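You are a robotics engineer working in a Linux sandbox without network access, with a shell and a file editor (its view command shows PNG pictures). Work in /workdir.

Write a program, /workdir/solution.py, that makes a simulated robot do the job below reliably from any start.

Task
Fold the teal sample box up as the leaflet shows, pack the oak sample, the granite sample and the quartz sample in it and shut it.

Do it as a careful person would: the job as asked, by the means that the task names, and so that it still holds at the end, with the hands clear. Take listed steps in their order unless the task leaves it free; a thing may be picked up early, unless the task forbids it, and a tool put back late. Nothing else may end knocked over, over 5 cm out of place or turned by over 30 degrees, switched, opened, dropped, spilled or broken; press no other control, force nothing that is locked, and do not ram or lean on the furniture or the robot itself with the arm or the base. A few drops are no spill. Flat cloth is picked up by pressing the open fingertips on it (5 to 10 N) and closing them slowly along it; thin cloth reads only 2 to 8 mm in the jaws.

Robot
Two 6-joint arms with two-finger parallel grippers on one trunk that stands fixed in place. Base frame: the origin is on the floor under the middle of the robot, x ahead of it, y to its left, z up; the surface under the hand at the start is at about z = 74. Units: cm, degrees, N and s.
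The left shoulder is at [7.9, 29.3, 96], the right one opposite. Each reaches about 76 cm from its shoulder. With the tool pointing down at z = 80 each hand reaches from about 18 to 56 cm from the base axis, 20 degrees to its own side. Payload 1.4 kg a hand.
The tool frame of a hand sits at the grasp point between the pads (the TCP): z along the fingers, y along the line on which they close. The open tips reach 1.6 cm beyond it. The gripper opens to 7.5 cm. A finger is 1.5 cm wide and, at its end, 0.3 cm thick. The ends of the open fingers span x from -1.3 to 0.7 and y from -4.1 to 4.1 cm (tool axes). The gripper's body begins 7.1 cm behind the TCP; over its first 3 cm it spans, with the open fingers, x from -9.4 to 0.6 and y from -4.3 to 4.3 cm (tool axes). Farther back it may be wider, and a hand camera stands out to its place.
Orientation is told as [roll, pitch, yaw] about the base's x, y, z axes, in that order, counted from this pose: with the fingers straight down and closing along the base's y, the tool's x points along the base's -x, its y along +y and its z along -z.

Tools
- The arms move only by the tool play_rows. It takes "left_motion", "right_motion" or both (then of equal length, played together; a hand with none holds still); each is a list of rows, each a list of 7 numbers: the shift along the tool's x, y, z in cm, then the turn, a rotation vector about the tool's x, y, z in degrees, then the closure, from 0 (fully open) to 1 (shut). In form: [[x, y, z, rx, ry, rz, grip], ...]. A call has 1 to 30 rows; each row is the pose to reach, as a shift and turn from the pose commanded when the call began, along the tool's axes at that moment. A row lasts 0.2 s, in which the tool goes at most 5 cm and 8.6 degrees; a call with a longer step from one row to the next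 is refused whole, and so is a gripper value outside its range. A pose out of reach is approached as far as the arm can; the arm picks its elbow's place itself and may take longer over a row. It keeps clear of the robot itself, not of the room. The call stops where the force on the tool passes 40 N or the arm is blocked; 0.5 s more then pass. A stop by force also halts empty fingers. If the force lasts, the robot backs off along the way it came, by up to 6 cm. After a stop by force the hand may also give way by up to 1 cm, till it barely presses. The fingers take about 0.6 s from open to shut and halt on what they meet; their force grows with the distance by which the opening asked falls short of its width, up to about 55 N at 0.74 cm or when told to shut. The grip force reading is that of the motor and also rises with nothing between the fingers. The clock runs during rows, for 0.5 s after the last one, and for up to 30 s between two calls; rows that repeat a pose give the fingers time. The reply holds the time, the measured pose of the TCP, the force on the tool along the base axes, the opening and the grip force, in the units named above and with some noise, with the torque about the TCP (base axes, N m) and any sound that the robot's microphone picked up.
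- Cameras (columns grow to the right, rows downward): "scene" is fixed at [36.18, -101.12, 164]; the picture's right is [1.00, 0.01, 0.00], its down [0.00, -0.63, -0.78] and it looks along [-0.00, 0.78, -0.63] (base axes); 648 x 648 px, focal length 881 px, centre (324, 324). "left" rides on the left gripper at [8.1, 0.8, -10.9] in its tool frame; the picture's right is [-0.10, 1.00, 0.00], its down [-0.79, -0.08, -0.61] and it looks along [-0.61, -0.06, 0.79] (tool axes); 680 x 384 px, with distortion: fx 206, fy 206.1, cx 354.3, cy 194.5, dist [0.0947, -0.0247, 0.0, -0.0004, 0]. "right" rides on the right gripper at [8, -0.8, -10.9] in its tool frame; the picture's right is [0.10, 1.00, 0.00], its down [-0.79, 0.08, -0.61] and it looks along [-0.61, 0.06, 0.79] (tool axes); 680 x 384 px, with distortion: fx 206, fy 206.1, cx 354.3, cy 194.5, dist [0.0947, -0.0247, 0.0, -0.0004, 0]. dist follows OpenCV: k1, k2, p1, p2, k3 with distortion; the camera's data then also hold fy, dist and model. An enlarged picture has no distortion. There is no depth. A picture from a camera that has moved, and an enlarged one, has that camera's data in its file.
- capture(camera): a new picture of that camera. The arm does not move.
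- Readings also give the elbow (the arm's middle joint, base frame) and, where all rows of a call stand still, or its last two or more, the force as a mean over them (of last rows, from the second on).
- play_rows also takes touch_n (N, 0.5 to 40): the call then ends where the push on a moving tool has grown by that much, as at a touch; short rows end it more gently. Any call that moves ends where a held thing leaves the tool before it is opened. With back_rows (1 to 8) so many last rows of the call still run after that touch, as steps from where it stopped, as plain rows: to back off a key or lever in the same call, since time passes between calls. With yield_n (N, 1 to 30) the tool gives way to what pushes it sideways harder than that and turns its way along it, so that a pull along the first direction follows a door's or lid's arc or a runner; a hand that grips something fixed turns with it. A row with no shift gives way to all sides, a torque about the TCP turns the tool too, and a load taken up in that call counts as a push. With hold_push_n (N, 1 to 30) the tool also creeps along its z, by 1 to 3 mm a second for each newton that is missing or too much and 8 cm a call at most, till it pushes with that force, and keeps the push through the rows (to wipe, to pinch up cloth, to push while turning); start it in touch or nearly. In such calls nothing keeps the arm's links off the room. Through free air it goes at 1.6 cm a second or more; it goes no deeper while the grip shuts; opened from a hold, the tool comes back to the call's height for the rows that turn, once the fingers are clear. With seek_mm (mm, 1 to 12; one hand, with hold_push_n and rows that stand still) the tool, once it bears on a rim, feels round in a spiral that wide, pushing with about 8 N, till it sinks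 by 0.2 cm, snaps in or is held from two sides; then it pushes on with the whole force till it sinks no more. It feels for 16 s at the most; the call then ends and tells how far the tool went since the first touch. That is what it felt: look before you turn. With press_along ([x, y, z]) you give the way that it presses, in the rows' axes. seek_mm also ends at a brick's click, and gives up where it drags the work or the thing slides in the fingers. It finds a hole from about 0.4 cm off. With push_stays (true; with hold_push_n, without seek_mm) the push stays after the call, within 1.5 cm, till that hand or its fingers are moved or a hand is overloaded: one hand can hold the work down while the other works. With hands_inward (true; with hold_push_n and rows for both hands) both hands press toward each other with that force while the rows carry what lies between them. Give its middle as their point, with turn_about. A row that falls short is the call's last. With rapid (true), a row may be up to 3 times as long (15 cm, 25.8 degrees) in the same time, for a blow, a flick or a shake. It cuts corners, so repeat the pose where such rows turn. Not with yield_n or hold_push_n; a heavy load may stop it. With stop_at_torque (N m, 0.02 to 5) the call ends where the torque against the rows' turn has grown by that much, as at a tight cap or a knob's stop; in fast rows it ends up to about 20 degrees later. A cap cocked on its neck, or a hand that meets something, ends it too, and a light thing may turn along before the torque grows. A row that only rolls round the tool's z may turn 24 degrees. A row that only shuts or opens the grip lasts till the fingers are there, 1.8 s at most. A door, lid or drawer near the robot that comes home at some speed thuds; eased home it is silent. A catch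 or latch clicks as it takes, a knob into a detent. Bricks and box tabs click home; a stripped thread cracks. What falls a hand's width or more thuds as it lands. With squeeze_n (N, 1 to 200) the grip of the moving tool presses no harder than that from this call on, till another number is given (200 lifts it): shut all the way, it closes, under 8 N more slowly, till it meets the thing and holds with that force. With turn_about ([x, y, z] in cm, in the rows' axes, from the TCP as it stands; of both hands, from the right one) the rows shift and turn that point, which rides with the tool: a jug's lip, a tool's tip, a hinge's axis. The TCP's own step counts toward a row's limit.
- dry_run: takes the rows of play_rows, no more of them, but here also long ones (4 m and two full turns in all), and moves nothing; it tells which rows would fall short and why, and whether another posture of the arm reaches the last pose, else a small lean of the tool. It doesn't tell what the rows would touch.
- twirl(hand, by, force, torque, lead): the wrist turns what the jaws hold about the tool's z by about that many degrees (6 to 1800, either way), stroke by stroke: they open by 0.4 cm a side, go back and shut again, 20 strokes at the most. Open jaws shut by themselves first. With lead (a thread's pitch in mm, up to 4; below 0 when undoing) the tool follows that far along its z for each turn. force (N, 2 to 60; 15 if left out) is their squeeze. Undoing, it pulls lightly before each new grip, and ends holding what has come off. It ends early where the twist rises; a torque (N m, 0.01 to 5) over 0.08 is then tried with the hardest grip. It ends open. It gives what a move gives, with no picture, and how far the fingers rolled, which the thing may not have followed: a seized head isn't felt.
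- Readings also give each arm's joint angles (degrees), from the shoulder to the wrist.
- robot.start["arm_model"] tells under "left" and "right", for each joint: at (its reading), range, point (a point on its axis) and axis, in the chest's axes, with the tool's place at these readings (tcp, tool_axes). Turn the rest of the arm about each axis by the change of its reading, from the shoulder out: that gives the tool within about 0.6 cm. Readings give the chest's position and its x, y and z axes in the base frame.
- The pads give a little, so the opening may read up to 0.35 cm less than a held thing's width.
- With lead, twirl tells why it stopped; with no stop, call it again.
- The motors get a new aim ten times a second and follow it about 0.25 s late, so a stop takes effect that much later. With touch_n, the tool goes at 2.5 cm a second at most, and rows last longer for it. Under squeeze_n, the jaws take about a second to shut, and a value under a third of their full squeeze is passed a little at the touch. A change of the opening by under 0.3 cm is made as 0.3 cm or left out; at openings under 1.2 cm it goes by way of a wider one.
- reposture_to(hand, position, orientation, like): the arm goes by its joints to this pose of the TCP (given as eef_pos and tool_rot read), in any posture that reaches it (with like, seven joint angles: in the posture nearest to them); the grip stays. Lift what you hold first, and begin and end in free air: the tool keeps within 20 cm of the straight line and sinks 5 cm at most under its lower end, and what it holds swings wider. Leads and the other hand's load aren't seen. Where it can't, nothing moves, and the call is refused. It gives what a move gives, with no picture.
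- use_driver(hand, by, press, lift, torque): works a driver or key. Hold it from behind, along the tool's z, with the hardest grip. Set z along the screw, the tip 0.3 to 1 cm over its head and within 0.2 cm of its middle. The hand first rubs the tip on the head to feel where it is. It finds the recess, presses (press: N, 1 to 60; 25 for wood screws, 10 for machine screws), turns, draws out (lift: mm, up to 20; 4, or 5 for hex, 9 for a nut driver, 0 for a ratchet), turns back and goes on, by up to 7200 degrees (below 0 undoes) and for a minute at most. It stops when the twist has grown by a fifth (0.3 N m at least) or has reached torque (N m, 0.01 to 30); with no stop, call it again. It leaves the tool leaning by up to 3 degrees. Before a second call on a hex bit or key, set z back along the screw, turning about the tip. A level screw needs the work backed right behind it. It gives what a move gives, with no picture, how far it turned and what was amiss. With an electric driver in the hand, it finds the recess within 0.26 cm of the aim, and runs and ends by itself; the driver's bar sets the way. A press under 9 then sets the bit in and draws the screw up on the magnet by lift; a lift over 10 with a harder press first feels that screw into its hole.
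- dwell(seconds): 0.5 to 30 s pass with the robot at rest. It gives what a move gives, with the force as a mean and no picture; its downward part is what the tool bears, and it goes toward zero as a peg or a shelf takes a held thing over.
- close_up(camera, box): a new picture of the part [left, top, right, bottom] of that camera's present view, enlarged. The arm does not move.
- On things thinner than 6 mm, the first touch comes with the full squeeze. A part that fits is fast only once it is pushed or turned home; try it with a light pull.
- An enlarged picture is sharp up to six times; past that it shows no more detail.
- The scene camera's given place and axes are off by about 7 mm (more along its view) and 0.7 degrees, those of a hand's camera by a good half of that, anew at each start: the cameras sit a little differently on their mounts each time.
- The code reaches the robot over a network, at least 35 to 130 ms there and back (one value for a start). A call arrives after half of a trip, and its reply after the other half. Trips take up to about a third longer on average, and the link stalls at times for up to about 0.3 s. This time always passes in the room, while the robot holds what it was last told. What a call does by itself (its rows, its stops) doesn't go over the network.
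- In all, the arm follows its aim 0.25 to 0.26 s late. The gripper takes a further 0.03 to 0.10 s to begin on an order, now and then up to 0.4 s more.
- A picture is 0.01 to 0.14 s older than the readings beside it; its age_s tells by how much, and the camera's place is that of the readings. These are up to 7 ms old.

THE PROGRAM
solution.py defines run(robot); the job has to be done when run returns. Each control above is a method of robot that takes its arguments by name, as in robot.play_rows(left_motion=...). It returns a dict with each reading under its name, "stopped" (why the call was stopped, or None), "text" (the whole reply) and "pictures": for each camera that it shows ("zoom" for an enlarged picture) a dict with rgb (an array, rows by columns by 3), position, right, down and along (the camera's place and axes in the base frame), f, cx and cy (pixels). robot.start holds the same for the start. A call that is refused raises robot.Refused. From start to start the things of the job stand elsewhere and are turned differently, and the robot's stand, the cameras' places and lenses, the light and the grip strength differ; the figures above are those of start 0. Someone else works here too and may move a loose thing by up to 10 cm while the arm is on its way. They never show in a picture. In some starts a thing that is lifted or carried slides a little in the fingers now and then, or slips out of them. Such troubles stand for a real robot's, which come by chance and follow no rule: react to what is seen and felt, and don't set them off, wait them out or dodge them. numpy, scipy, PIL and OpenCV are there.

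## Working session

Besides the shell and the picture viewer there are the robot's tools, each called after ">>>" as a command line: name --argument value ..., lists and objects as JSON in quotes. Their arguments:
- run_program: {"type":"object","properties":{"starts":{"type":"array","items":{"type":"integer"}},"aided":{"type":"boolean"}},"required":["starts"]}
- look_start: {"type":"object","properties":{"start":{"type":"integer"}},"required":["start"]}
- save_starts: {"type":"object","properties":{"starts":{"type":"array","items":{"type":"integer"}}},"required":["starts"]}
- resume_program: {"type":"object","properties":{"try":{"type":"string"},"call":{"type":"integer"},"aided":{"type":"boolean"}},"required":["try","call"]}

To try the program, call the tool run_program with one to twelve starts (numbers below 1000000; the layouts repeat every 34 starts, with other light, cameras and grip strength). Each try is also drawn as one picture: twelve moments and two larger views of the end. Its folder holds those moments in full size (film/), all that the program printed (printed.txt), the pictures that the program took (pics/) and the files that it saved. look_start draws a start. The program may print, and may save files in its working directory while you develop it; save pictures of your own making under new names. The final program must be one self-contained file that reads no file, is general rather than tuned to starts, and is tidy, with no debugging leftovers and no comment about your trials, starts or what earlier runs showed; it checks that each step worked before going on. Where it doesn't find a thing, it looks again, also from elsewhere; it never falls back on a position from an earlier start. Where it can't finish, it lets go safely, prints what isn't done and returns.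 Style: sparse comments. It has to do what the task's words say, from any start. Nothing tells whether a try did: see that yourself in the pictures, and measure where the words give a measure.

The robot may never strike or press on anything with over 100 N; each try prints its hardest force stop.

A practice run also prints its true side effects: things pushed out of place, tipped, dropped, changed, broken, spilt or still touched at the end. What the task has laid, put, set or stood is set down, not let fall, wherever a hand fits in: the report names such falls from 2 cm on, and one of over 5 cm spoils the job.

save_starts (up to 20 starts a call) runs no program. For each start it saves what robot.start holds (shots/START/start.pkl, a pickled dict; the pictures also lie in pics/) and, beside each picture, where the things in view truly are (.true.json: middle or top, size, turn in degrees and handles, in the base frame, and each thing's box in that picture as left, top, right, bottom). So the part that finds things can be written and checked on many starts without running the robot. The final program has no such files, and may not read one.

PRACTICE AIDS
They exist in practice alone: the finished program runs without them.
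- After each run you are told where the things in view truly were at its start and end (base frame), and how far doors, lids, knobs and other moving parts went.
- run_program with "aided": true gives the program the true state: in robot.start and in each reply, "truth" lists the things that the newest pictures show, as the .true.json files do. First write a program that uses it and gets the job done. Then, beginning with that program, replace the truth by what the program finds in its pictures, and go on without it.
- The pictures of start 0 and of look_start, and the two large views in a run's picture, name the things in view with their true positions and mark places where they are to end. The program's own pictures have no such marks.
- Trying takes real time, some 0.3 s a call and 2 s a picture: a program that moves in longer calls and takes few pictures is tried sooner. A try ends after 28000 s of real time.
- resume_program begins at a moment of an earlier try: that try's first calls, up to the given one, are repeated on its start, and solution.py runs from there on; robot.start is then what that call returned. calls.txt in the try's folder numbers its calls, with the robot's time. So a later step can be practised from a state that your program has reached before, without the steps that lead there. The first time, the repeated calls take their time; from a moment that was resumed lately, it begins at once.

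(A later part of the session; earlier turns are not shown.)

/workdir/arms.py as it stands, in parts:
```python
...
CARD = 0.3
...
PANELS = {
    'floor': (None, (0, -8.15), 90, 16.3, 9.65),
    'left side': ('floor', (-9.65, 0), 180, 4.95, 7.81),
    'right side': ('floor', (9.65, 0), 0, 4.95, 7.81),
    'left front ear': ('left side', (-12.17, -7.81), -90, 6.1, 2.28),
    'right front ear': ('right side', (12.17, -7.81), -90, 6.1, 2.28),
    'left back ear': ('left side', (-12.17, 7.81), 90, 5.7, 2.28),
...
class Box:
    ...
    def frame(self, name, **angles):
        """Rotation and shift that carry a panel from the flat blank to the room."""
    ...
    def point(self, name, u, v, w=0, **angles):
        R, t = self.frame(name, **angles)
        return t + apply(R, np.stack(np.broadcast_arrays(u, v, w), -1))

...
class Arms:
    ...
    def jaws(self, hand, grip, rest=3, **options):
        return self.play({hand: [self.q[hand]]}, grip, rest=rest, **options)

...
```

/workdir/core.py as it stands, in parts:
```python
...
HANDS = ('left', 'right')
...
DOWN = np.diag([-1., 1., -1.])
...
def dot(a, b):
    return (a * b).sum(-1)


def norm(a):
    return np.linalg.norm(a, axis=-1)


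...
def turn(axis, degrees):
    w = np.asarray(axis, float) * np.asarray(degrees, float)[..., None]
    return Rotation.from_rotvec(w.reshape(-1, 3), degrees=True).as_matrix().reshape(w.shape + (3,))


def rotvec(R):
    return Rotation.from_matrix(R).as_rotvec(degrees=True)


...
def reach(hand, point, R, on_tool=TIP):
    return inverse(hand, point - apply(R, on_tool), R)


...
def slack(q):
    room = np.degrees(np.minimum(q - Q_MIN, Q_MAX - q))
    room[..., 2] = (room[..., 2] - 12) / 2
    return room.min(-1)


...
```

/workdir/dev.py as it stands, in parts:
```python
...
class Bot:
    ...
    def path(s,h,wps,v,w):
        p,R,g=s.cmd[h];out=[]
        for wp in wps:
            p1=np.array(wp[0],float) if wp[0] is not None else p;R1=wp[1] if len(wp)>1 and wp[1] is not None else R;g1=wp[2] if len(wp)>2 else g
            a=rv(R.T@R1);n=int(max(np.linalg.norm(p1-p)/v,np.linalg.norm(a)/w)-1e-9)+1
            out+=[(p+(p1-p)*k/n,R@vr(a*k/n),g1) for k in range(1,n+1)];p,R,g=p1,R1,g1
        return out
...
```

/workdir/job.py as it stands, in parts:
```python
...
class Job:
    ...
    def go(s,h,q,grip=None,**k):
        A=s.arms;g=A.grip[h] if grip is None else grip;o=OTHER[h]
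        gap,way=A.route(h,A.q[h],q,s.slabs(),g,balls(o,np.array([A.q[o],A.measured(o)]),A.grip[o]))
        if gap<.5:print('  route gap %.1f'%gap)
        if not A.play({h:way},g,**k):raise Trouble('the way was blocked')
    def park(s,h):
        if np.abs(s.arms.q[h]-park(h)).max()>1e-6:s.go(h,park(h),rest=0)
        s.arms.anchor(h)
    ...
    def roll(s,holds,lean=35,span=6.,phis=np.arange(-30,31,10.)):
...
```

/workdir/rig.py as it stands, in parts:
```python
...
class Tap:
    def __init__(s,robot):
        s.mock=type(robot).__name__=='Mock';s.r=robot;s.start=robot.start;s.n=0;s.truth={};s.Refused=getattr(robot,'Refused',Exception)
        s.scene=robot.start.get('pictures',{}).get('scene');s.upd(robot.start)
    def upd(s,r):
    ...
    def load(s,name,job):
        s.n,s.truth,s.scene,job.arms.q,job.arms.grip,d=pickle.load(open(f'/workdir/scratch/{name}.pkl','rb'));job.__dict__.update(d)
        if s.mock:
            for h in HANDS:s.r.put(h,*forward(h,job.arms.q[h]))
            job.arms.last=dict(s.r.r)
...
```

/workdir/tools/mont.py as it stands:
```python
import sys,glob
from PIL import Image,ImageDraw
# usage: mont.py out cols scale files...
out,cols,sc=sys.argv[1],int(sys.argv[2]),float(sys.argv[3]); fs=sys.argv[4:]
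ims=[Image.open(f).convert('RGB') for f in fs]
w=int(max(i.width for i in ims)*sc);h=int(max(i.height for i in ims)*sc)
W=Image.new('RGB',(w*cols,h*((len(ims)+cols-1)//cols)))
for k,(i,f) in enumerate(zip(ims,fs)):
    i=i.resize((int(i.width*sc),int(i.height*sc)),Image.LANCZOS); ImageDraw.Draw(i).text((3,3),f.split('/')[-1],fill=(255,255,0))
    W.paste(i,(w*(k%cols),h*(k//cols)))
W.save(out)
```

>>> run_program --starts '[2]' --aided true

```text
start 2: the program ran to its end; ended at 13 s after 17 calls; force stops 0; side effects: none; picture: runs/056_start2/film.png
truly, at the start (base frame, cm): teal sample box middle [38.0, 2.9, 74.1], turned 4.0 degrees; oak sample middle [39.7, 46.0, 75.0], turned 92.0 degrees; teal sample box inside top [37.9, 3.1, 74.3], turned 4.0 degrees; granite sample middle [36.8, -26.3, 75.0], turned 143.0 degrees; quartz sample middle [57.8, -21.0, 75.0], turned -96.0 degrees; teal sample box left front ear middle [26.6, -8.6, 74.1], turned to -0.0 degrees (shut 90.0, open 0.0); teal sample box left back ear middle [25.2, 12.6, 74.1], turned to 0.0 degrees (shut 90.0, open 0.0); teal sample box back wall middle [37.2, 13.5, 74.1], turned to -0.0 degrees (shut 90.0, open 0.0); teal sample box inner wall middle [39.1, -13.2, 74.1], turned to -0.0 degrees (shut 90.0, open 0.0); teal sample box wall top middle [38.9, -10.4, 74.1], turned to -0.0 degrees (shut 90.0, open 0.0); teal sample box front wall middle [38.7, -7.7, 74.1], turned to -0.0 degrees (shut 90.0, open 0.0); teal sample box left side middle [25.9, 2.1, 74.1], turned to 0.0 degrees (shut 90.0, open 0.0); teal sample box left lid wing middle [25.4, 23.2, 74.1], turned to 0.0 degrees (shut 90.0, open 0.0); teal sample box lid middle [36.5, 23.6, 74.1], turned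 to 0.0 degrees (shut 90.0, open 0.0); teal sample box right back ear middle [49.3, 14.3, 74.1], turned to 0.0 degrees (shut 90.0, open 0.0); teal sample box right lid wing middle [47.6, 24.7, 74.1], turned to 0.0 degrees (shut 90.0, open 0.0)
truly, at the end (base frame, cm): teal sample box middle [38.0, 2.9, 74.1], turned 4.0 degrees; oak sample middle [39.7, 46.0, 75.0], turned 92.0 degrees; teal sample box inside top [37.9, 3.1, 74.3], turned 4.0 degrees; granite sample middle [36.8, -26.3, 75.0], turned 143.0 degrees; quartz sample middle [57.8, -21.0, 75.0], turned -96.0 degrees; teal sample box lid middle [36.5, 23.6, 74.1], turned to 0.0 degrees (shut 90.0, open 0.0); teal sample box back wall middle [37.2, 13.5, 74.1], turned to -0.0 degrees (shut 90.0, open 0.0); teal sample box left lid wing middle [25.4, 23.2, 74.1], turned to 0.0 degrees (shut 90.0, open 0.0); teal sample box lid flap middle [35.9, 33.2, 74.1], turned to 0.0 degrees (shut 90.0, open 0.0); teal sample box right lid wing middle [47.6, 24.7, 74.1], turned to 0.0 degrees (shut 90.0, open 0.0); teal sample box left back ear middle [25.2, 12.6, 74.1], turned to 0.0 degrees (shut 90.0, open 0.0); teal sample box right back ear middle [49.3, 14.3, 74.1], turned to 0.0 degrees (shut 90.0, open 0.0); teal sample box inner wall middle [39.1, -13.2, 74.1], turned to -0.0 degrees (shut 90.0, open 0.0); teal sample box wall top middle [38.9, -10.4, 74.1], turned to -0.0 degrees (shut 90.0, open 0.0); teal sample box left front ear middle [26.6, -8.6, 74.1], turned to -0.0 degrees (shut 90.0, open 0.0); teal sample box left side middle [25.9, 2.1, 74.1], turned to 0.0 degrees (shut 90.0, open 0.0)
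truly, parts that move: teal sample box left front ear turns from 90 (shut) to 0 (open) degrees: -0 at the start, -0 to -0 on the way, -0 at the end; teal sample box left back ear turns from 90 (shut) to 0 (open) degrees: 0 at the start, 0 to 0 on the way, 0 at the end; teal sample box back wall turns from 90 (shut) to 0 (open) degrees: -0 at the start, -0 to -0 on the way, -0 at the end; teal sample box inner wall turns from 90 (shut) to 0 (open) degrees: -0 at the start, -0 to -0 on the way, -0 at the end; teal sample box wall top turns from 90 (shut) to 0 (open) degrees: -0 at the start, -0 to -0 on the way, -0 at the end; teal sample box front wall turns from 90 (shut) to 0 (open) degrees: -0 at the start, -0 to -0 on the way, -0 at the end; teal sample box left side turns from 90 (shut) to 0 (open) degrees: 0 at the start, 0 to 0 on the way, 0 at the end; teal sample box left lid wing turns from 90 (shut) to 0 (open) degrees: 0 at the start, 0 to 0 on the way, 0 at the end
55
left None (384, 680, 3) {'position': array([24.4, 23.5, 99.5]), 'right': array([0.1, 1. , 0. ]), 'down': array([ 0.5, -0.1,  0.9]), 'along': array([ 0.9, -0.1, -0.5]), 'f': 206.0, 'cx': 354.3, 'cy': 194.5, 'fy': 206.1, 'dist': array([ 0.1, -0. ,  0. , -0. ,  0. ]), 'model': 'radial', 'age_s': 0.045}
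left [0, 0, 680, 384] (385, 680, 3) {'position': array([24.4, 23.5, 99.5]), 'right': array([0.1, 1. , 0. ]), 'down': array([ 0.5, -0.1,  0.9]), 'along': array([ 0.9, -0.1, -0.5]), 'f': 208.2, 'cx': 363.0, 'cy': 196.0, 'age_s': 0.042}
left [204, 20, 504, 280] (385, 680, 3) {'position': array([24.4, 23.5, 99.5]), 'right': array([0.1, 1. , 0. ]), 'down': array([ 0.5, -0.1,  0.9]), 'along': array([ 0.9, -0.1, -0.5]), 'f': 317.1, 'cx': 340.1, 'cy': 255.3, 'age_s': 0.025}
left [254, 20, 354, 120] (385, 680, 3) {'position': array([24.4, 23.5, 99.5]), 'right': array([0.1, 1. , 0. ]), 'down': array([ 0.5, -0.1,  0.9]), 'along': array([ 0.9, -0.1, -0.5]), 'f': 846.6, 'cx': 540.2, 'cy': 681.7, 'age_s': 0.042}
left [354, 20, 454, 120] (385, 680, 3) {'position': array([24.4, 23.5, 99.5]), 'right': array([0.1, 1. , 0. ]), 'down': array([ 0.5, -0.1,  0.9]), 'along': array([ 0.9, -0.1, -0.5]), 'f': 847.4, 'cx': 141.4, 'cy': 682.4, 'age_s': 0.026}
left [160, 20, 260, 120] (385, 680, 3) {'position': array([24.4, 23.5, 99.5]), 'right': array([0.1, 1. , 0. ]), 'down': array([ 0.5, -0.1,  0.9]), 'along': array([ 0.9, -0.1, -0.5]), 'f': 839.7, 'cx': 892.2, 'cy': 669.5, 'age_s': 0.019}
left [450, 20, 550, 120] (385, 680, 3) {'position': array([24.4, 23.5, 99.5]), 'right': array([0.1, 1. , 0. ]), 'down': array([ 0.5, -0.1,  0.9]), 'along': array([ 0.9, -0.1, -0.5]), 'f': 839.7, 'cx': -218.5, 'cy': 669.9, 'age_s': 0.036}
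left [280, 140, 430, 250] (385, 680, 3) {'position': array([24.4, 23.5, 99.5]), 'right': array([0.1, 1. , 0. ]), 'down': array([ 0.5, -0.1,  0.9]), 'along': array([ 0.9, -0.1, -0.5]), 'f': 725.9, 'cx': 337.3, 'cy': 190.5, 'age_s': 0.02}
left None (384, 680, 3) {'position': array([24.2, 23.6, 99.3]), 'right': array([0.1, 1. , 0. ]), 'down': array([ 0.5, -0.1,  0.9]), 'along': array([ 0.9, -0.1, -0.5]), 'f': 206.0, 'cx': 354.3, 'cy': 194.5, 'fy': 206.1, 'dist': array([ 0.1, -0. ,  0. , -0. ,  0. ]), 'model': 'radial', 'age_s': 0.048}
left [280, 140, 430, 250] (385, 680, 3) {'position': array([24.2, 23.6, 99.3]), 'right': array([0.1, 1. , 0. ]), 'down': array([ 0.5, -0.1,  0.9]), 'along': array([ 0.9, -0.1, -0.5]), 'f': 725.9, 'cx': 337.3, 'cy': 190.5, 'age_s': 0.032}
```

```bash
cd /workdir && cat > solution.py <<'E'
import sys;sys.path.insert(0,'/workdir')
from job import *
def run(robot):
    robot=Tap(robot);j=Job(robot);b=j.box;A=j.arms;out=[]
    def shot(h,box=None):
        r=robot.capture(camera=h) if box is None else robot.close_up(camera=h,box=box)
        out.append((h,box,r))
    j.park('right')
    for at in((-4,-8),(-4,20)):
        R=DOWN@turn(Y,25);P=b.point('floor',*at)+Z*14
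        q=reach('left',P,R);print(slack(q),R[:,2]);j.go('left',q,0,rest=4)
        shot('left',[0,0,680,384]);shot('left',[204,20,504,190])
        for bx in([170,30,350,130],[350,30,530,130],[170,110,350,210],[350,110,530,210]):shot('left',bx)
    A.jaws('left',1,5);shot('left',[0,0,680,384]);shot('left',[280,140,430,250])
    pickle.dump(out,open('/workdir/scratch/d057.pkl','wb'))
E
python rig.py 2
```

```text
-22.089768652732616 [-0.4  0.  -0.9]
4.209111633558377 [-0.4  0.  -0.9]
mock done 0 s
```

>>> run_program --starts '[2]' --aided true

```text
start 2: the program ran to its end; ended at 13 s after 18 calls; force stops 0; side effects: none; picture: runs/057_start2/film.png
truly, at the start (base frame, cm): teal sample box middle [38.0, 2.9, 74.1], turned 4.0 degrees; oak sample middle [39.7, 46.0, 75.0], turned 92.0 degrees; teal sample box inside top [37.9, 3.1, 74.3], turned 4.0 degrees; granite sample middle [36.8, -26.3, 75.0], turned 143.0 degrees; quartz sample middle [57.8, -21.0, 75.0], turned -96.0 degrees; teal sample box left front ear middle [26.6, -8.6, 74.1], turned to -0.0 degrees (shut 90.0, open 0.0); teal sample box left back ear middle [25.2, 12.6, 74.1], turned to 0.0 degrees (shut 90.0, open 0.0); teal sample box back wall middle [37.2, 13.5, 74.1], turned to -0.0 degrees (shut 90.0, open 0.0); teal sample box inner wall middle [39.1, -13.2, 74.1], turned to -0.0 degrees (shut 90.0, open 0.0); teal sample box wall top middle [38.9, -10.4, 74.1], turned to -0.0 degrees (shut 90.0, open 0.0); teal sample box front wall middle [38.7, -7.7, 74.1], turned to -0.0 degrees (shut 90.0, open 0.0); teal sample box left side middle [25.9, 2.1, 74.1], turned to 0.0 degrees (shut 90.0, open 0.0); teal sample box left lid wing middle [25.4, 23.2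, 74.1], turned to 0.0 degrees (shut 90.0, open 0.0); teal sample box lid middle [36.5, 23.6, 74.1], turned to 0.0 degrees (shut 90.0, open 0.0); teal sample box right back ear middle [49.3, 14.3, 74.1], turned to 0.0 degrees (shut 90.0, open 0.0); teal sample box right lid wing middle [47.6, 24.7, 74.1], turned to 0.0 degrees (shut 90.0, open 0.0)
truly, at the end (base frame, cm): teal sample box middle [38.0, 2.9, 74.1], turned 4.0 degrees; oak sample middle [39.7, 46.0, 75.0], turned 92.0 degrees; teal sample box inside top [37.9, 3.1, 74.3], turned 4.0 degrees; granite sample middle [36.8, -26.3, 75.0], turned 143.0 degrees; quartz sample middle [57.8, -21.0, 75.0], turned -96.0 degrees; teal sample box lid middle [36.5, 23.6, 74.1], turned to 0.0 degrees (shut 90.0, open 0.0); teal sample box left lid wing middle [25.4, 23.2, 74.1], turned to 0.0 degrees (shut 90.0, open 0.0); teal sample box back wall middle [37.2, 13.5, 74.1], turned to -0.0 degrees (shut 90.0, open 0.0); teal sample box lid flap middle [35.9, 33.2, 74.1], turned to 0.0 degrees (shut 90.0, open 0.0); teal sample box left back ear middle [25.2, 12.6, 74.1], turned to 0.0 degrees (shut 90.0, open 0.0); teal sample box right lid wing middle [47.6, 24.7, 74.1], turned to 0.0 degrees (shut 90.0, open 0.0); teal sample box right back ear middle [49.3, 14.3, 74.1], turned to 0.0 degrees (shut 90.0, open 0.0); teal sample box left side middle [25.9, 2.1, 74.1], turned to 0.0 degrees (shut 90.0, open 0.0); teal sample box inner wall middle [39.1, -13.2, 74.1], turned to -0.0 degrees (shut 90.0, open 0.0); teal sample box wall top middle [38.9, -10.4, 74.1], turned to -0.0 degrees (shut 90.0, open 0.0); teal sample box right side middle [50.0, 3.8, 74.1], turned to 0.0 degrees (shut 90.0, open 0.0)
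truly, parts that move: teal sample box left front ear turns from 90 (shut) to 0 (open) degrees: -0 at the start, -0 to -0 on the way, -0 at the end; teal sample box left back ear turns from 90 (shut) to 0 (open) degrees: 0 at the start, 0 to 0 on the way, 0 at the end; teal sample box back wall turns from 90 (shut) to 0 (open) degrees: -0 at the start, -0 to -0 on the way, -0 at the end; teal sample box inner wall turns from 90 (shut) to 0 (open) degrees: -0 at the start, -0 to -0 on the way, -0 at the end; teal sample box wall top turns from 90 (shut) to 0 (open) degrees: -0 at the start, -0 to -0 on the way, -0 at the end; teal sample box front wall turns from 90 (shut) to 0 (open) degrees: -0 at the start, -0 to -0 on the way, -0 at the end; teal sample box left side turns from 90 (shut) to 0 (open) degrees: 0 at the start, 0 to 0 on the way, 0 at the end; teal sample box left lid wing turns from 90 (shut) to 0 (open) degrees: 0 at the start, 0 to 0 on the way, 0 at the end
-22.089768652732616 [-0.4  0.  -0.9]
4.209111633558377 [-0.4  0.  -0.9]
```

```bash
cd /workdir && python tools/mont.py scratch/m.png 3 0.8 $(ls runs/057_start2/pics/*zoom.png | head -12)
```

```text
(no output)
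```

View /workdir/scratch/m.png

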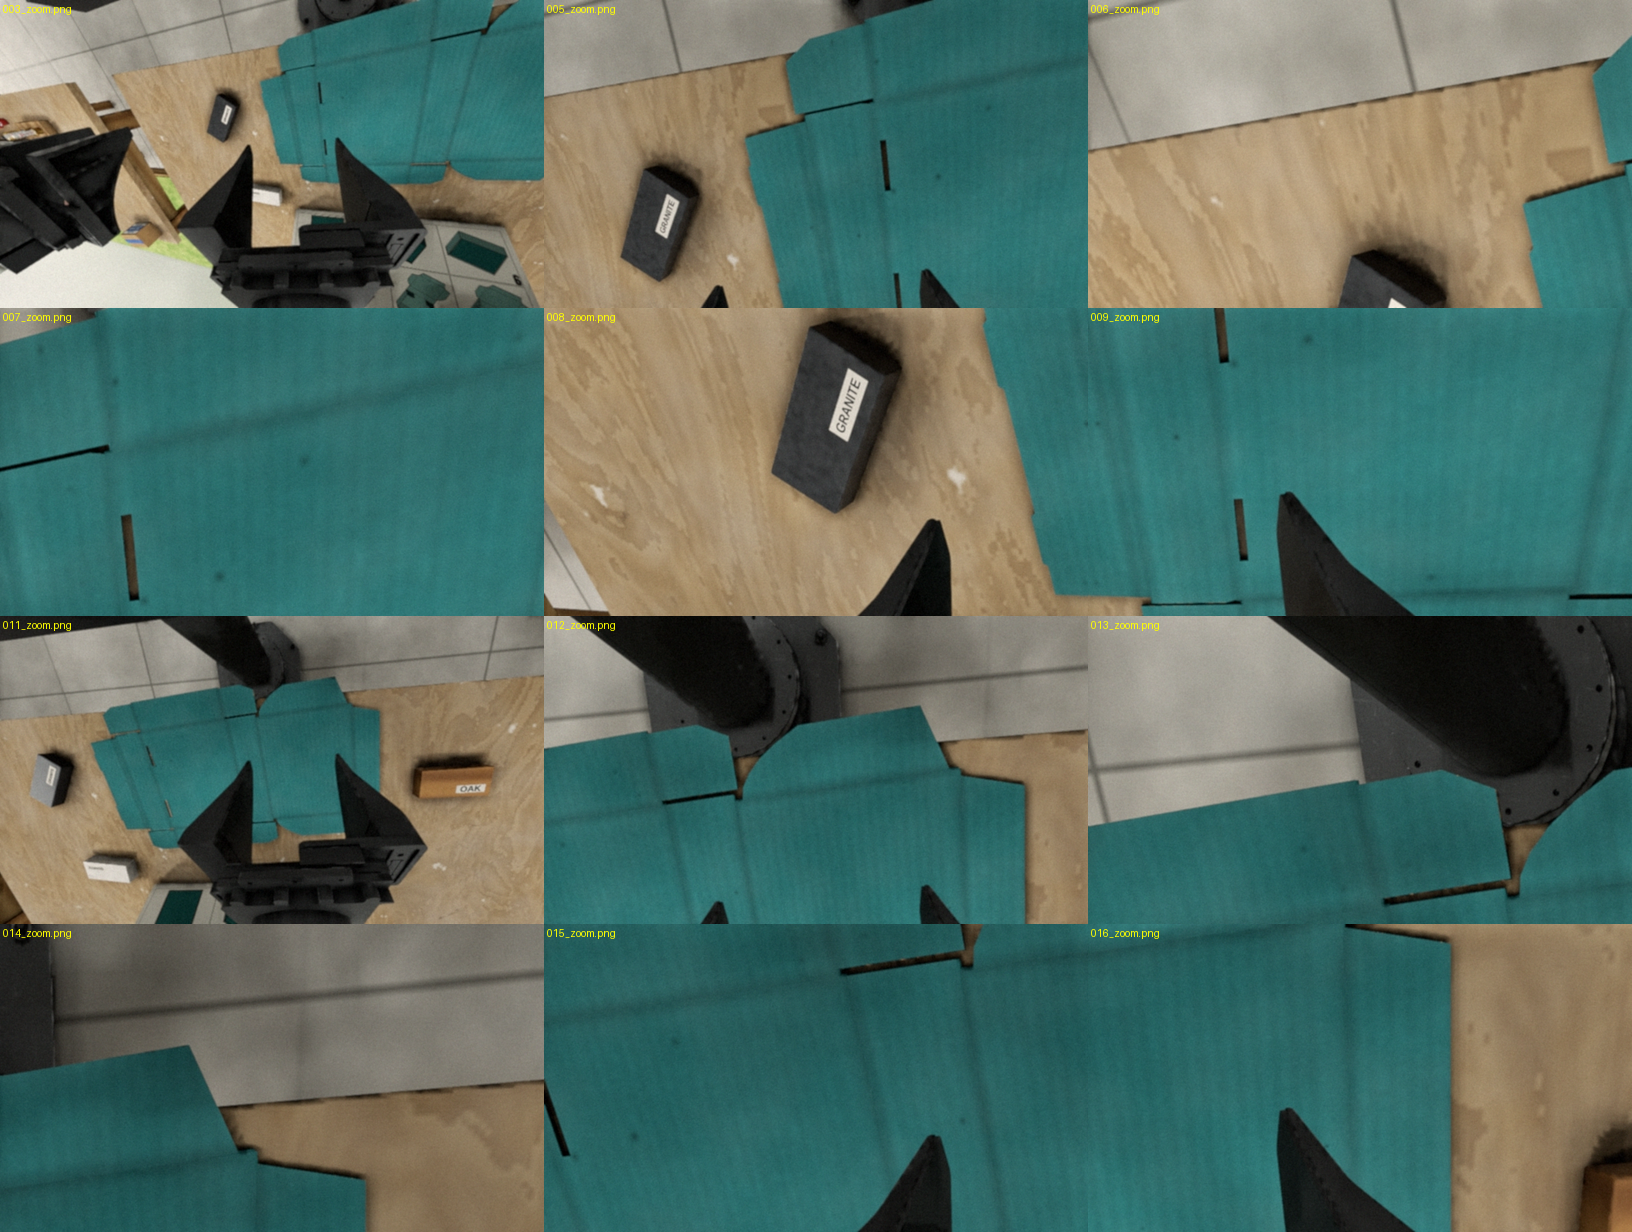

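```bash
cd /workdir
cat > sight.py <<'E'
import cv2
from scipy.ndimage import gaussian_filter1d
from arms import *

# Convex pieces of the flat blank; those with u > 0 have a twin on the left.
PIECES = [
    ('floor', [(9.65, -8.15), (9.65, 8.15)]),
    ('front wall', [(9.6, -13.07), (9.6, -8.15)]),
    ('wall top', [(9.3, -13.75), (9.3, -13.07)]),
    ('inner wall', [(9.3, -18.55), (9.3, -13.75)]),
    ('back wall', [(9.6, 8.15), (9.6, 13.06)]),
    ('lid', [(9.21, 13.06), (9.21, 28.35)]),
    ('lid flap', [(8.6, 28.35), (8.6, 32.4)]),
    ('inner wall', [(3.7, -18.85), (7, -18.85), (7, -18.55), (3.7, -18.55)]),
    ('right side', [(9.65, -7.81), (14.6, -7.81), (14.6, 7.81), (9.65, 7.81)]),
    ('right front ear', [(9.89, -13.9), (13.2, -13.9), (14.45, -11.5), (14.45, -7.81), (9.89, -7.81)]),
    ('right back ear', [(9.89, 7.81), (14.45, 7.81), (14.45, 11.5), (13.2, 13.5), (9.89, 13.5)]),
    ('right lid wing', [(9.21, 13.8), (11, 14.3), (12.6, 16), (13.3, 18.3), (13.3, 26.1), (9.21, 27.8)]),
    ('slot', [(3.6, -7.65), (7.1, -7.65), (7.1, -7.25), (3.6, -7.25)]),
]


class Piece:
    def __init__(self, name, corners):
        self.teal = name != 'slot'
        self.name, half = name if self.teal else 'floor', CARD / 2 + .01 * (not self.teal)
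        a = np.c_[corners, np.zeros(len(corners))]
        b = np.roll(a, -1, 0)
        along = (b - a) / norm(b - a)[:, None]
        out = np.cross(along, Z)
        self.normals, self.offsets = np.vstack([Z, -Z, out]), np.r_[half, half, dot(out, a)]
        counts = np.ceil(norm(b - a) / .6).astype(int)
        rim = np.concatenate([p + np.outer(np.arange(.5, n) / n, q - p) for p, q, n in zip(a, b, counts)])
        self.rim, self.along = np.r_[rim + half * Z, rim - half * Z], np.tile(np.repeat(along, counts, 0), (2, 1))
        self.sides, self.middles = out, (a + b) / 2

    def holds(self, points):
        return (points @ self.normals.T < self.offsets).all(-1)


def cut_out():
    pieces = []
    for name, corners in PIECES:
        twin = [(-u, v) for u, v in corners[::-1]]
        pieces += [Piece(name, corners), Piece(name.replace('right', 'left'), twin)] if len(corners) > 3 and corners[0][0] != corners[-1][0] or name[:5] == 'right' or len(corners) == 4 \
            else [Piece(name, corners + twin)]
    for p in pieces:
        joined = lambda points: np.any([q.holds(points) for q in pieces if q.teal and q is not p], 0) & p.teal
        free = ~joined(p.rim * [1, 1, 0] + .05 * np.cross(p.along, Z))
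        p.rim, p.along = p.rim[free], p.along[free]
        p.colours = np.r_[p.teal, p.teal, joined(p.middles + .05 * p.sides)].astype(np.float32)
    return pieces


BLANK = cut_out()


class View:
    """A picture without distortion and the pose of its camera."""

    def __init__(self, picture):
        self.rgb, self.f, self.centre = picture['rgb'], picture['f'], np.array([picture['cx'], picture['cy']]) - .5
        self.R = Rotation.from_matrix(np.c_[picture['right'], picture['down'], picture['along']]).as_matrix()
        self.at = np.array(picture['position'], float)
        r, g, b = cv2.split(cv2.GaussianBlur(self.rgb.astype(np.float32), (0, 0), .7))
        light = r + g + b
        tint = (g + b - 2 * r) / (light + 12)
        usual = np.median(light[tint > .3]) if (tint > .3).any() else np.median(light) / 2
        self.teal = np.clip(tint / .4, -.3, 1)
        dark = ((light < .6 * usual) & (tint < .18)).astype(np.uint8)
        disc = lambda size: cv2.getStructuringElement(cv2.MORPH_ELLIPSE, (int(size) | 1,) * 2)
        self.hidden = cv2.dilate(cv2.morphologyEx(dark, cv2.MORPH_OPEN, disc(self.f / 30)), disc(self.f / 60 + 3)).astype(np.float32)

    def pixels(self, points):
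        d = (points - self.at) @ self.R
        depth = np.maximum(d[..., 2], 1e-3)
        return self.centre + self.f * d[..., :2] / depth[..., None], depth

    def rays(self, pixels):
        return np.concatenate([(pixels - self.centre) / self.f, np.ones(pixels.shape[:-1] + (1,))], -1) @ self.R.T

    def read(self, layer, pixels, outside=0):
        return cv2.remap(layer, pixels.astype(np.float32), None, cv2.INTER_LINEAR, borderValue=outside)


def cast(box, origin, rays, pieces=BLANK, behind=None, **angles):
    """Depth and tealness of the box along rays."""
    shape, rays = rays.shape[:-1], rays.reshape(-1, 3).astype(np.float32)
    depth, teal = (np.full(len(rays), 1e3), np.zeros(len(rays))) if behind is None else (a.ravel().copy() for a in behind)
    for p in pieces:
        R, t = box.frame(p.name, **angles)
        speed = (p.normals @ R.T).astype(np.float32) @ rays.T + 1e-12
        when = (p.offsets - p.normals @ R.T @ (origin - t)).astype(np.float32)[:, None] / speed
        enter = np.where(speed < 0, when, 0)
        first = enter.max(0)
        hit = np.flatnonzero((first > 0) & (first < np.where(speed > 0, when, 1e3).min(0)) & (first < depth))
        depth[hit], teal[hit] = first[hit], p.colours[enter[:, hit].argmax(0)]
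    return depth.reshape(shape), teal.reshape(shape)


def lineage(name):
    return [name] + lineage(PANELS[name][0]) if name != 'floor' else []


def edges(box, view, span):
    """Where the picture puts the model's edges: points, their panels, gradients, offsets in cm and weights."""
    frames = [box.frame(p.name) for p in BLANK]
    points = np.concatenate([t + p.rim @ R.T for p, (R, t) in zip(BLANK, frames)])
    along = np.concatenate([p.along @ R.T for p, (R, t) in zip(BLANK, frames)])
    names = np.concatenate([[p.name] * len(p.rim) for p in BLANK])
    pixels, depth = view.pixels(points)
    seen = (depth > 3) & (view.read(view.hidden, pixels[None], 1)[0] == 0)
    seen[seen] = cast(box, view.at, view.rays(pixels[seen]))[0] > depth[seen] - .15
    points, along, names, depth = points[seen], along[seen], names[seen], depth[seen]
    if not len(points):
        return points, names, points, depth, depth
    across = np.cross(along, points - view.at)
    across /= norm(across)[:, None]
    step = np.maximum(span / 8, .5 * depth / view.f)
    pixels = view.pixels(points[:, None] + across[:, None] * (np.arange(-14, 15) * step[:, None])[..., None])[0]
    model = gaussian_filter1d(cast(box, view.at, view.rays(pixels[:, 5:-5]))[1], 1.2)[:, 3:-3]
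    real = gaussian_filter1d(view.read(view.teal, pixels), .8)
    real = np.lib.stride_tricks.sliding_window_view(real, 13, 1)
    hidden = np.lib.stride_tricks.sliding_window_view(view.read(view.hidden, pixels, 1), 13, 1).max(-1) > .5
    contrast = np.ptp(model, axis=1)
    model, real = model - model.mean(-1, keepdims=True), real - real.mean(-1, keepdims=True)
    match = dot(real, model[:, None]) / np.sqrt((dot(real, real) + .03) * (dot(model, model) + .01)[:, None])
    best = np.argmax(match - hidden - .1 * np.linspace(-1, 1, 17) ** 2, 1).clip(1, 15)
    a, b, c = (match[np.arange(len(best)), best + i] for i in (-1, 0, 1))
    offset = (best - 8 + np.clip((c - a) / np.maximum(2 * (2 * b - a - c), 1e-3), -1, 1)) * step
    weight = np.clip((b - .55) * 4, 0, 1) * (contrast > .35) * ~hidden[np.arange(len(best)), best]
    return points, names, across, offset, weight / (1 + (depth / view.f / .1) ** 2)
E
cat > scratch/t1.py <<'E'
import sys,pickle,time;sys.path.insert(0,'/workdir')
from sight import *
np.set_printoptions(precision=2,suppress=True,linewidth=200)
D=pickle.load(open('/workdir/scratch/d057.pkl','rb'))
b=Box(38,2.9,4)
print([(p.name,len(p.rim)) for p in BLANK])
def pnp(views):
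    for span in(4,4,3,2,1.2,.7,.5,.4,.3,.3):
        J=[];r=[];w=[]
        for v in views:
            P,_,g,o,W=edges(b,v,span);J.append(-np.c_[g,np.cross(P-v.at,g)]);r.append(o);w.append(W)
        J,r,w=map(np.concatenate,(J,r,w));x=np.zeros(6)
        for k in range(5):
            W=w/(1+((r-J@x)/(span/5))**2);x=np.linalg.solve(J.T@(J*W[:,None])+np.diag([.1]*3+[30]*3),J.T@(W*r))
        for v in views:v.at=v.at+x[:3];v.R=Rotation.from_rotvec(x[3:]).as_matrix()@v.R
    print(len(r),w.sum(),np.sqrt((w*(r-J@x)**2).sum()/w.sum()),x)
acc=0;ws=0
for grp in(D[0:6],D[6:12]):
    V=[View(d[2]['pictures']['zoom']) for d in grp];a0,R0=V[0].at,V[0].R;t=time.time();pnp(V);print(V[0].at-a0,rotvec(V[0].R@R0.T),time.time()-t)
    s=.025;u,v=np.meshgrid(np.arange(-16,0,s)+s/2,np.arange(-20,34,s)+s/2,indexing='ij')
    P=b.point('floor',u,v,.15)
    for x in V:
        px,d=x.pixels(P);w=(x.read(x.hidden,px,1)<.01)*(x.f/d)**6;acc=acc+x.read(x.rgb,px)*w[...,None];ws=ws+w
im=(acc/(ws[...,None]+1e-9)).astype(np.uint8).copy()
for p in BLANK:
    for q in p.rim:cv2.circle(im,(int((q[1]+20)/s),int((q[0]+16)/s)),1,(255,0,0),-1)
for k in range(-20,34):cv2.line(im,(int((k+20)/s),630),(int((k+20)/s),640),(255,255,0));cv2.putText(im,str(k),(int((k+20)/s)-8,625),0,.35,(255,255,0))
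for k in range(-16,0):
    for x in(0,1080):cv2.line(im,(x,int((k+16)/s)),(x+10,int((k+16)/s)),(255,255,0));cv2.putText(im,str(k),(x+12,int((k+16)/s)+4),0,.35,(255,255,0))
cv2.imwrite('/workdir/scratch/m.png',np.vstack([im[:,:1080],im[:,1080:2160]])[...,::-1])
E
python scratch/t1.py
```

```text
[('floor', 8), ('front wall', 36), ('wall top', 8), ('inner wall', 76), ('back wall', 40), ('lid', 12), ('lid flap', 86), ('inner wall', 16), ('inner wall', 16), ('right side', 54), ('left side', 54), ('right front ear', 58), ('left front ear', 58), ('right back ear', 54), ('left back ear', 54), ('right lid wing', 70), ('left lid wing', 70), ('floor', 28), ('floor', 28)]
734 282.38606545885756 0.10271785969242872 [ 0.01  0.04 -0.01 -0.   -0.   -0.  ]
[-0.65  0.51  0.  ] [-2.74 -0.38  0.49] 0.2632148265838623
692 333.68090982393056 0.10494126320507605 [ 0.08  0.02  0.02 -0.    0.   -0.  ]
[-0.34  0.2  -0.37] [-2.5  -1.12  1.22] 0.2681314945220947
```

View /workdir/scratch/m.png

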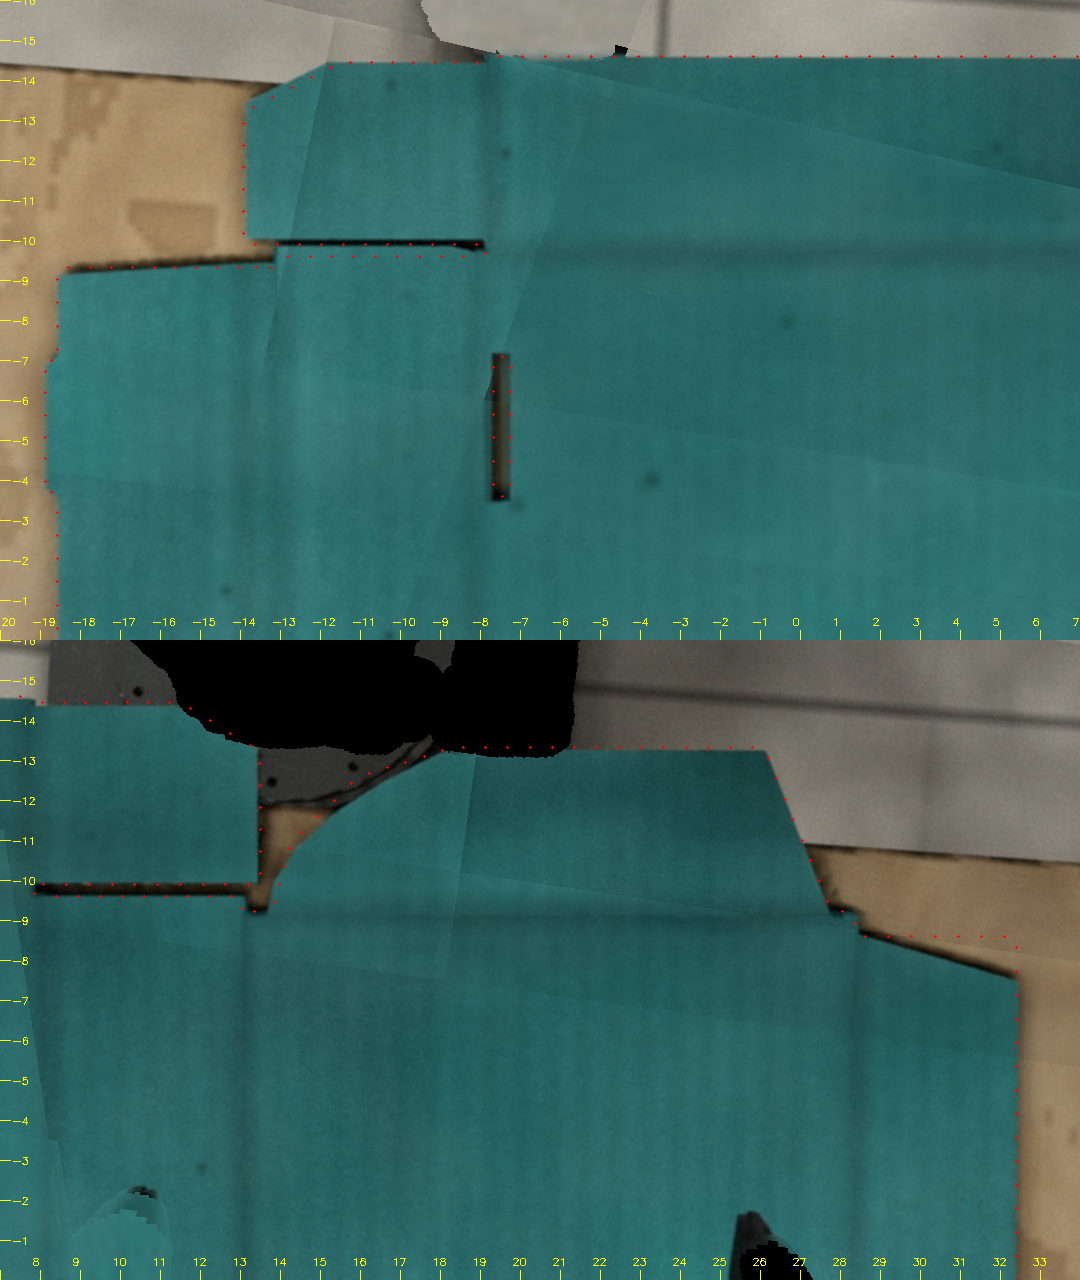

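```bash
cd /workdir && python - <<'E'
import re
s=open('sight.py').read()
a=s.index('# Convex pieces');b=s.index('class Piece')
s=s[:a]+'''# Convex pieces of the right half of the flat blank.
PIECES = [
    ('floor', [(9.65, -7.81), (9.65, 7.81)]),
    ('floor', [(9.65, -8.15), (9.65, -7.81)]),
    ('floor', [(9.65, 7.81), (9.65, 8.15)]),
    ('front wall', [(9.8, -13.07), (9.8, -8.15)]),
    ('wall top', [(9.42, -13.75), (9.42, -13.07)]),
    ('inner wall', [(9.15, -18.55), (9.42, -13.75)]),
    ('back wall', [(9.65, 8.15), (9.65, 13.1)]),
    ('lid', [(9.21, 13.1), (9.21, 28.45)]),
    ('lid flap', [(8.65, 28.45), (7.5, 32.4)]),
    ('inner wall', [(3.85, -18.87), (6.85, -18.87), (7.15, -18.55), (3.55, -18.55)]),
    ('right side', [(9.65, -7.85), (14.6, -7.85), (14.6, 7.85), (9.65, 7.85)]),
    ('right front ear', [(10, -13.87), (13.5, -13.87), (14.43, -11.8), (14.43, -7.85), (10, -7.85)]),
    ('right back ear', [(10, 7.85), (14.43, 7.85), (14.43, 11.4), (13.5, 13.45), (10, 13.45)]),
    ('right lid wing', [(9.21, 13.65), (10.6, 14.2), (11.8, 15.45), (12.7, 16.9), (13.25, 18.1), (13.25, 26.1), (9.21, 27.75)]),
    ('slot', [(3.5, -7.68), (7.17, -7.68), (7.17, -7.25), (3.5, -7.25)]),
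]


'''+s[b:]
s=s.replace("""    ('floor', [(9.65, -7.81), (9.65, 7.81)]),
    ('floor', [(9.65, -8.15), (9.65, -7.81)]),
    ('floor', [(9.65, 7.81), (9.65, 8.15)]),
""","    ('floor', [(9.65, -8.15), (9.65, 8.15)]),\n")
a=s.index('        pieces += [Piece');b=s.index('    for p in pieces:')
s=s[:a]+'''        if len(corners) == 2:
            pieces.append(Piece(name, corners + twin))
        else:
            pieces += [Piece(name, corners), Piece(name.replace('right', 'left'), twin)]
'''+s[b:]
open('sight.py','w').write(s)
t=open('scratch/t1.py').read()
t=t[:t.index('acc=0')]+'''
rec=[]
for grp in(D[0:6],D[6:12]):
    V=[View(d[2]['pictures']['zoom']) for d in grp];pnp(V)
    R,t0=b.frame('floor')
    for v in V[1:]:
        P,N,g,o,W=edges(b,v,.3);L=(P-t0)@R;G=g@R
        rec+=[(n,l,gg,oo,w) for n,l,gg,oo,w in zip(N,L,G,o,W) if w>.3 and l[2]>0]
for name,c in PIECES:
    c=np.array(c+([(-u,v) for u,v in c[::-1]] if len(c)==2 else []),float)
    for p,q in zip(c,np.roll(c,-1,0)):
        if p[0]<0 and q[0]<0:continue
        d=(q-p)/norm(q-p);out=np.array([d[1],-d[0]]);line=''
        for sg in(1,-1):
            S=[];O=[]
            for n,l,g,o,w in rec:
                x=l[:2]*[sg,1]-p
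                if abs(x@out)<.003 and 0<x@d<norm(q-p) and n.replace('left','right')==name.replace('slot','floor'):S.append(x@d/norm(q-p));O.append(o/((g[:2]*[sg,1])@out))
            if len(S)>2:
                k=np.polyfit(S,O,1) if np.ptp(S)>.3 else [0,np.mean(O)];line+='  [%d] %.2f %.2f'%(len(S),k[1],k[0]+k[1])
            else:line+='  -'
        if line!='  -  -':print(name,p,q,line)
'''
open('scratch/t2.py','w').write(t)
E
python scratch/t2.py | tail -n +2
```

```text
679 266.321462786507 0.07077989552132391 [ 0.02  0.04 -0.   -0.    0.   -0.  ]
694 346.8212858688955 0.06504242974822318 [ 0. -0. -0.  0.  0. -0.]
front wall [ -9.8  -13.07] [  9.8  -13.07]   [3] 0.24 0.16  [3] 0.16 0.24
wall top [  9.42 -13.75] [  9.42 -13.07]   -  [4] -0.03 0.15
inner wall [  9.15 -18.55] [  9.42 -13.75]   [10] 0.05 0.05  [18] -0.01 0.04
inner wall [ -9.15 -18.55] [  9.15 -18.55]   [35] 0.01 0.01  [35] 0.01 0.01
back wall [9.65 8.15] [ 9.65 13.1 ]   [3] 0.02 0.02  [22] 0.06 0.05
back wall [ 9.65 13.1 ] [-9.65 13.1 ]   [3] 0.09 0.09  [3] 0.09 0.09
lid [ 9.21 13.1 ] [ 9.21 28.45]   -  [5] 0.11 0.03
lid flap [ 8.65 28.45] [ 7.5 32.4]   -  [20] 0.03 0.01
lid flap [ 7.5 32.4] [-7.5 32.4]   [39] -0.06 0.05  [39] 0.05 -0.06
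inner wall [  3.85 -18.87] [  6.85 -18.87]   [9] -0.02 -0.03  [14] -0.01 -0.00
inner wall [  6.85 -18.87] [  7.15 -18.55]   -  [3] -0.00 -0.00
right side [14.6  -7.85] [14.6   7.85]   -  [36] 0.03 -0.06
right side [14.6   7.85] [9.65 7.85]   -  [3] 0.19 0.19
right front ear [ 10.   -13.87] [ 13.5  -13.87]   -  [12] -0.01 -0.01
right front ear [ 13.5  -13.87] [ 14.43 -11.8 ]   -  [8] -0.01 -0.05
right front ear [ 14.43 -11.8 ] [14.43 -7.85]   -  [13] -0.02 0.04
right front ear [10.   -7.85] [ 10.   -13.87]   [7] 0.02 -0.14  [5] 0.00 -0.03
right back ear [14.43  7.85] [14.43 11.4 ]   -  [12] -0.03 -0.01
right back ear [13.5  13.45] [10.   13.45]   -  [13] 0.01 0.05
right back ear [10.   13.45] [10.    7.85]   [3] -0.09 0.00  [25] 0.04 0.00
right lid wing [ 9.21 13.65] [10.6 14.2]   -  [9] 0.09 0.04
right lid wing [10.6 14.2] [11.8  15.45]   -  [6] 0.02 0.00
right lid wing [11.8  15.45] [12.7 16.9]   -  [4] 0.05 0.00
right lid wing [12.7 16.9] [13.25 18.1 ]   -  [3] 0.00 0.08
right lid wing [13.25 18.1 ] [13.25 26.1 ]   -  [18] 0.07 -0.03
right lid wing [13.25 26.1 ] [ 9.21 27.75]   -  [16] -0.04 0.02
slot [ 3.5  -7.68] [ 7.17 -7.68]   [14] 0.00 -0.01  [23] 0.04 -0.02
slot [ 7.17 -7.25] [ 3.5  -7.25]   [14] -0.08 -0.09  [25] -0.07 -0.09
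slot [ 3.5  -7.25] [ 3.5  -7.68]   -  [4] -0.16 -0.16
```

```bash
cd /workdir && python - <<'E'
import pickle,numpy as np
from arms import *
np.set_printoptions(precision=2,suppress=True,linewidth=200)
for n in range(0,34,2):
    s=pickle.load(open(f'shots/{n}/start.pkl','rb'))
    o=''
    for h in HANDS:
        p=s['pictures'][h];R=Rotation.from_euler('xyz',s[h+'_tool_rot'],degrees=True).as_matrix()@DOWN
        o+=f" {p['rgb'].shape[:2]} f{p['f']:.0f} c{p['cx']:.0f},{p['cy']:.0f} {np.array(p.get('dist',[0,0]))[:2]} at{(p['position']-np.array(s[h+'_eef_pos']))@R} al{p['along']@R}"
    p=s['pictures']['scene'];print(n,o,'|',p['position'],p['f'])
E
```

```text
0  (384, 680) f206 c354,194 [ 0.09 -0.02] at[  8.15   0.83 -10.94] al[-0.61 -0.06  0.79] (384, 680) f206 c354,194 [ 0.09 -0.02] at[  8.01  -0.74 -10.84] al[-0.61  0.06  0.79] | [  36.18 -101.12  164.  ] 880.9
2  (384, 680) f206 c354,194 [ 0.09 -0.02] at[  7.93   0.83 -11.04] al[-0.61 -0.06  0.79] (384, 680) f206 c354,194 [ 0.09 -0.02] at[  7.95  -0.8  -10.85] al[-0.61  0.06  0.79] | [  0.58  76.85 139.16] 851.9
4  (384, 680) f206 c354,194 [ 0.09 -0.02] at[  7.96   0.81 -11.01] al[-0.61 -0.06  0.79] (384, 680) f206 c354,194 [ 0.09 -0.02] at[  7.94  -0.81 -10.85] al[-0.61  0.06  0.79] | [ 12.77 -72.91 152.73] 611.1
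6  (384, 680) f206 c354,194 [ 0.09 -0.02] at[  8.01   0.91 -11.02] al[-0.61 -0.06  0.79] (384, 680) f206 c354,194 [ 0.09 -0.02] at[  7.92  -0.76 -10.81] al[-0.61  0.06  0.79] | [ 21.64  52.91 158.94] 644.1
8  (384, 680) f206 c354,194 [ 0.09 -0.02] at[  8.05   0.8  -11.  ] al[-0.61 -0.06  0.79] (384, 680) f206 c354,194 [ 0.09 -0.02] at[  8.05  -0.77 -10.85] al[-0.61  0.06  0.79] | [ 21.15 109.37 157.51] 890.2
10  (384, 680) f206 c354,194 [ 0.09 -0.02] at[  7.99   0.85 -10.99] al[-0.61 -0.06  0.79] (384, 680) f206 c354,194 [ 0.09 -0.02] at[  7.93  -0.76 -10.84] al[-0.61  0.06  0.79] | [ 26.8  -55.53 170.71] 566.9
12  (384, 680) f206 c354,194 [ 0.09 -0.02] at[  7.97   0.84 -10.98] al[-0.61 -0.06  0.79] (384, 680) f206 c354,194 [ 0.09 -0.02] at[  7.95  -0.75 -10.85] al[-0.61  0.06  0.79] | [ 36.2   65.57 163.16] 622.2
14  (384, 680) f206 c354,194 [ 0.09 -0.02] at[  7.97   0.73 -11.01] al[-0.61 -0.06  0.79] (384, 680) f206 c354,194 [ 0.09 -0.02] at[  8.01  -0.84 -10.82] al[-0.61  0.06  0.79] | [ 21.34 104.28 154.37] 890.2
16  (384, 680) f206 c354,194 [ 0.09 -0.02] at[  7.97   0.87 -11.03] al[-0.61 -0.06  0.79] (384, 680) f206 c354,194 [ 0.09 -0.02] at[  7.93  -0.76 -10.78] al[-0.61  0.06  0.79] | [  6.33 -19.06 182.27] 606.4
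18  (384, 680) f206 c354,194 [ 0.09 -0.02] at[  8.06   0.7  -11.01] al[-0.61 -0.06  0.79] (384, 680) f206 c354,194 [ 0.09 -0.02] at[  8.06  -0.81 -10.82] al[-0.61  0.06  0.79] | [ 32.64  80.17 149.88] 688.9
20  (384, 680) f206 c354,194 [ 0.09 -0.02] at[  8.04   0.74 -10.99] al[-0.61 -0.06  0.79] (384, 680) f206 c354,194 [ 0.09 -0.02] at[  8.04  -0.79 -10.84] al[-0.61  0.06  0.79] | [ 40.31  44.58 169.06] 590.1
22  (384, 680) f206 c354,194 [ 0.09 -0.02] at[  7.96   0.74 -11.02] al[-0.61 -0.06  0.79] (384, 680) f206 c354,194 [ 0.09 -0.02] at[  8.    -0.87 -10.79] al[-0.61  0.06  0.79] | [  -0.48 -119.35  161.86] 890.2
24  (384, 680) f206 c354,194 [ 0.09 -0.02] at[  8.05   0.85 -11.04] al[-0.61 -0.06  0.79] (384, 680) f206 c354,194 [ 0.09 -0.02] at[  8.01  -0.73 -10.85] al[-0.61  0.06  0.79] | [  -3.72 -109.4   168.36] 890.2
26  (384, 680) f206 c354,194 [ 0.09 -0.02] at[  8.07   0.72 -11.  ] al[-0.61 -0.06  0.79] (384, 680) f206 c354,194 [ 0.09 -0.02] at[  8.07  -0.78 -10.83] al[-0.61  0.06  0.79] | [ -42.68 -158.99  224.02] 890.2
28  (384, 680) f206 c354,194 [ 0.09 -0.02] at[  8.07   0.74 -11.01] al[-0.61 -0.06  0.79] (384, 680) f206 c354,194 [ 0.09 -0.02] at[  8.08  -0.77 -10.85] al[-0.61  0.06  0.79] | [ -2.79  70.35 148.34] 654.1
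30  (384, 680) f206 c354,194 [ 0.09 -0.02] at[  8.07   0.82 -10.99] al[-0.61 -0.06  0.79] (384, 680) f206 c354,194 [ 0.09 -0.02] at[  8.    -0.73 -10.86] al[-0.61  0.06  0.79] | [ 48.05 -73.89 142.97] 682.3
32  (384, 680) f206 c354,194 [ 0.09 -0.02] at[  7.94   0.83 -11.  ] al[-0.61 -0.06  0.79] (384, 680) f206 c354,194 [ 0.09 -0.02] at[  7.97  -0.83 -10.83] al[-0.61  0.06  0.79] | [ -4.24 128.23 185.62] 890.2
```

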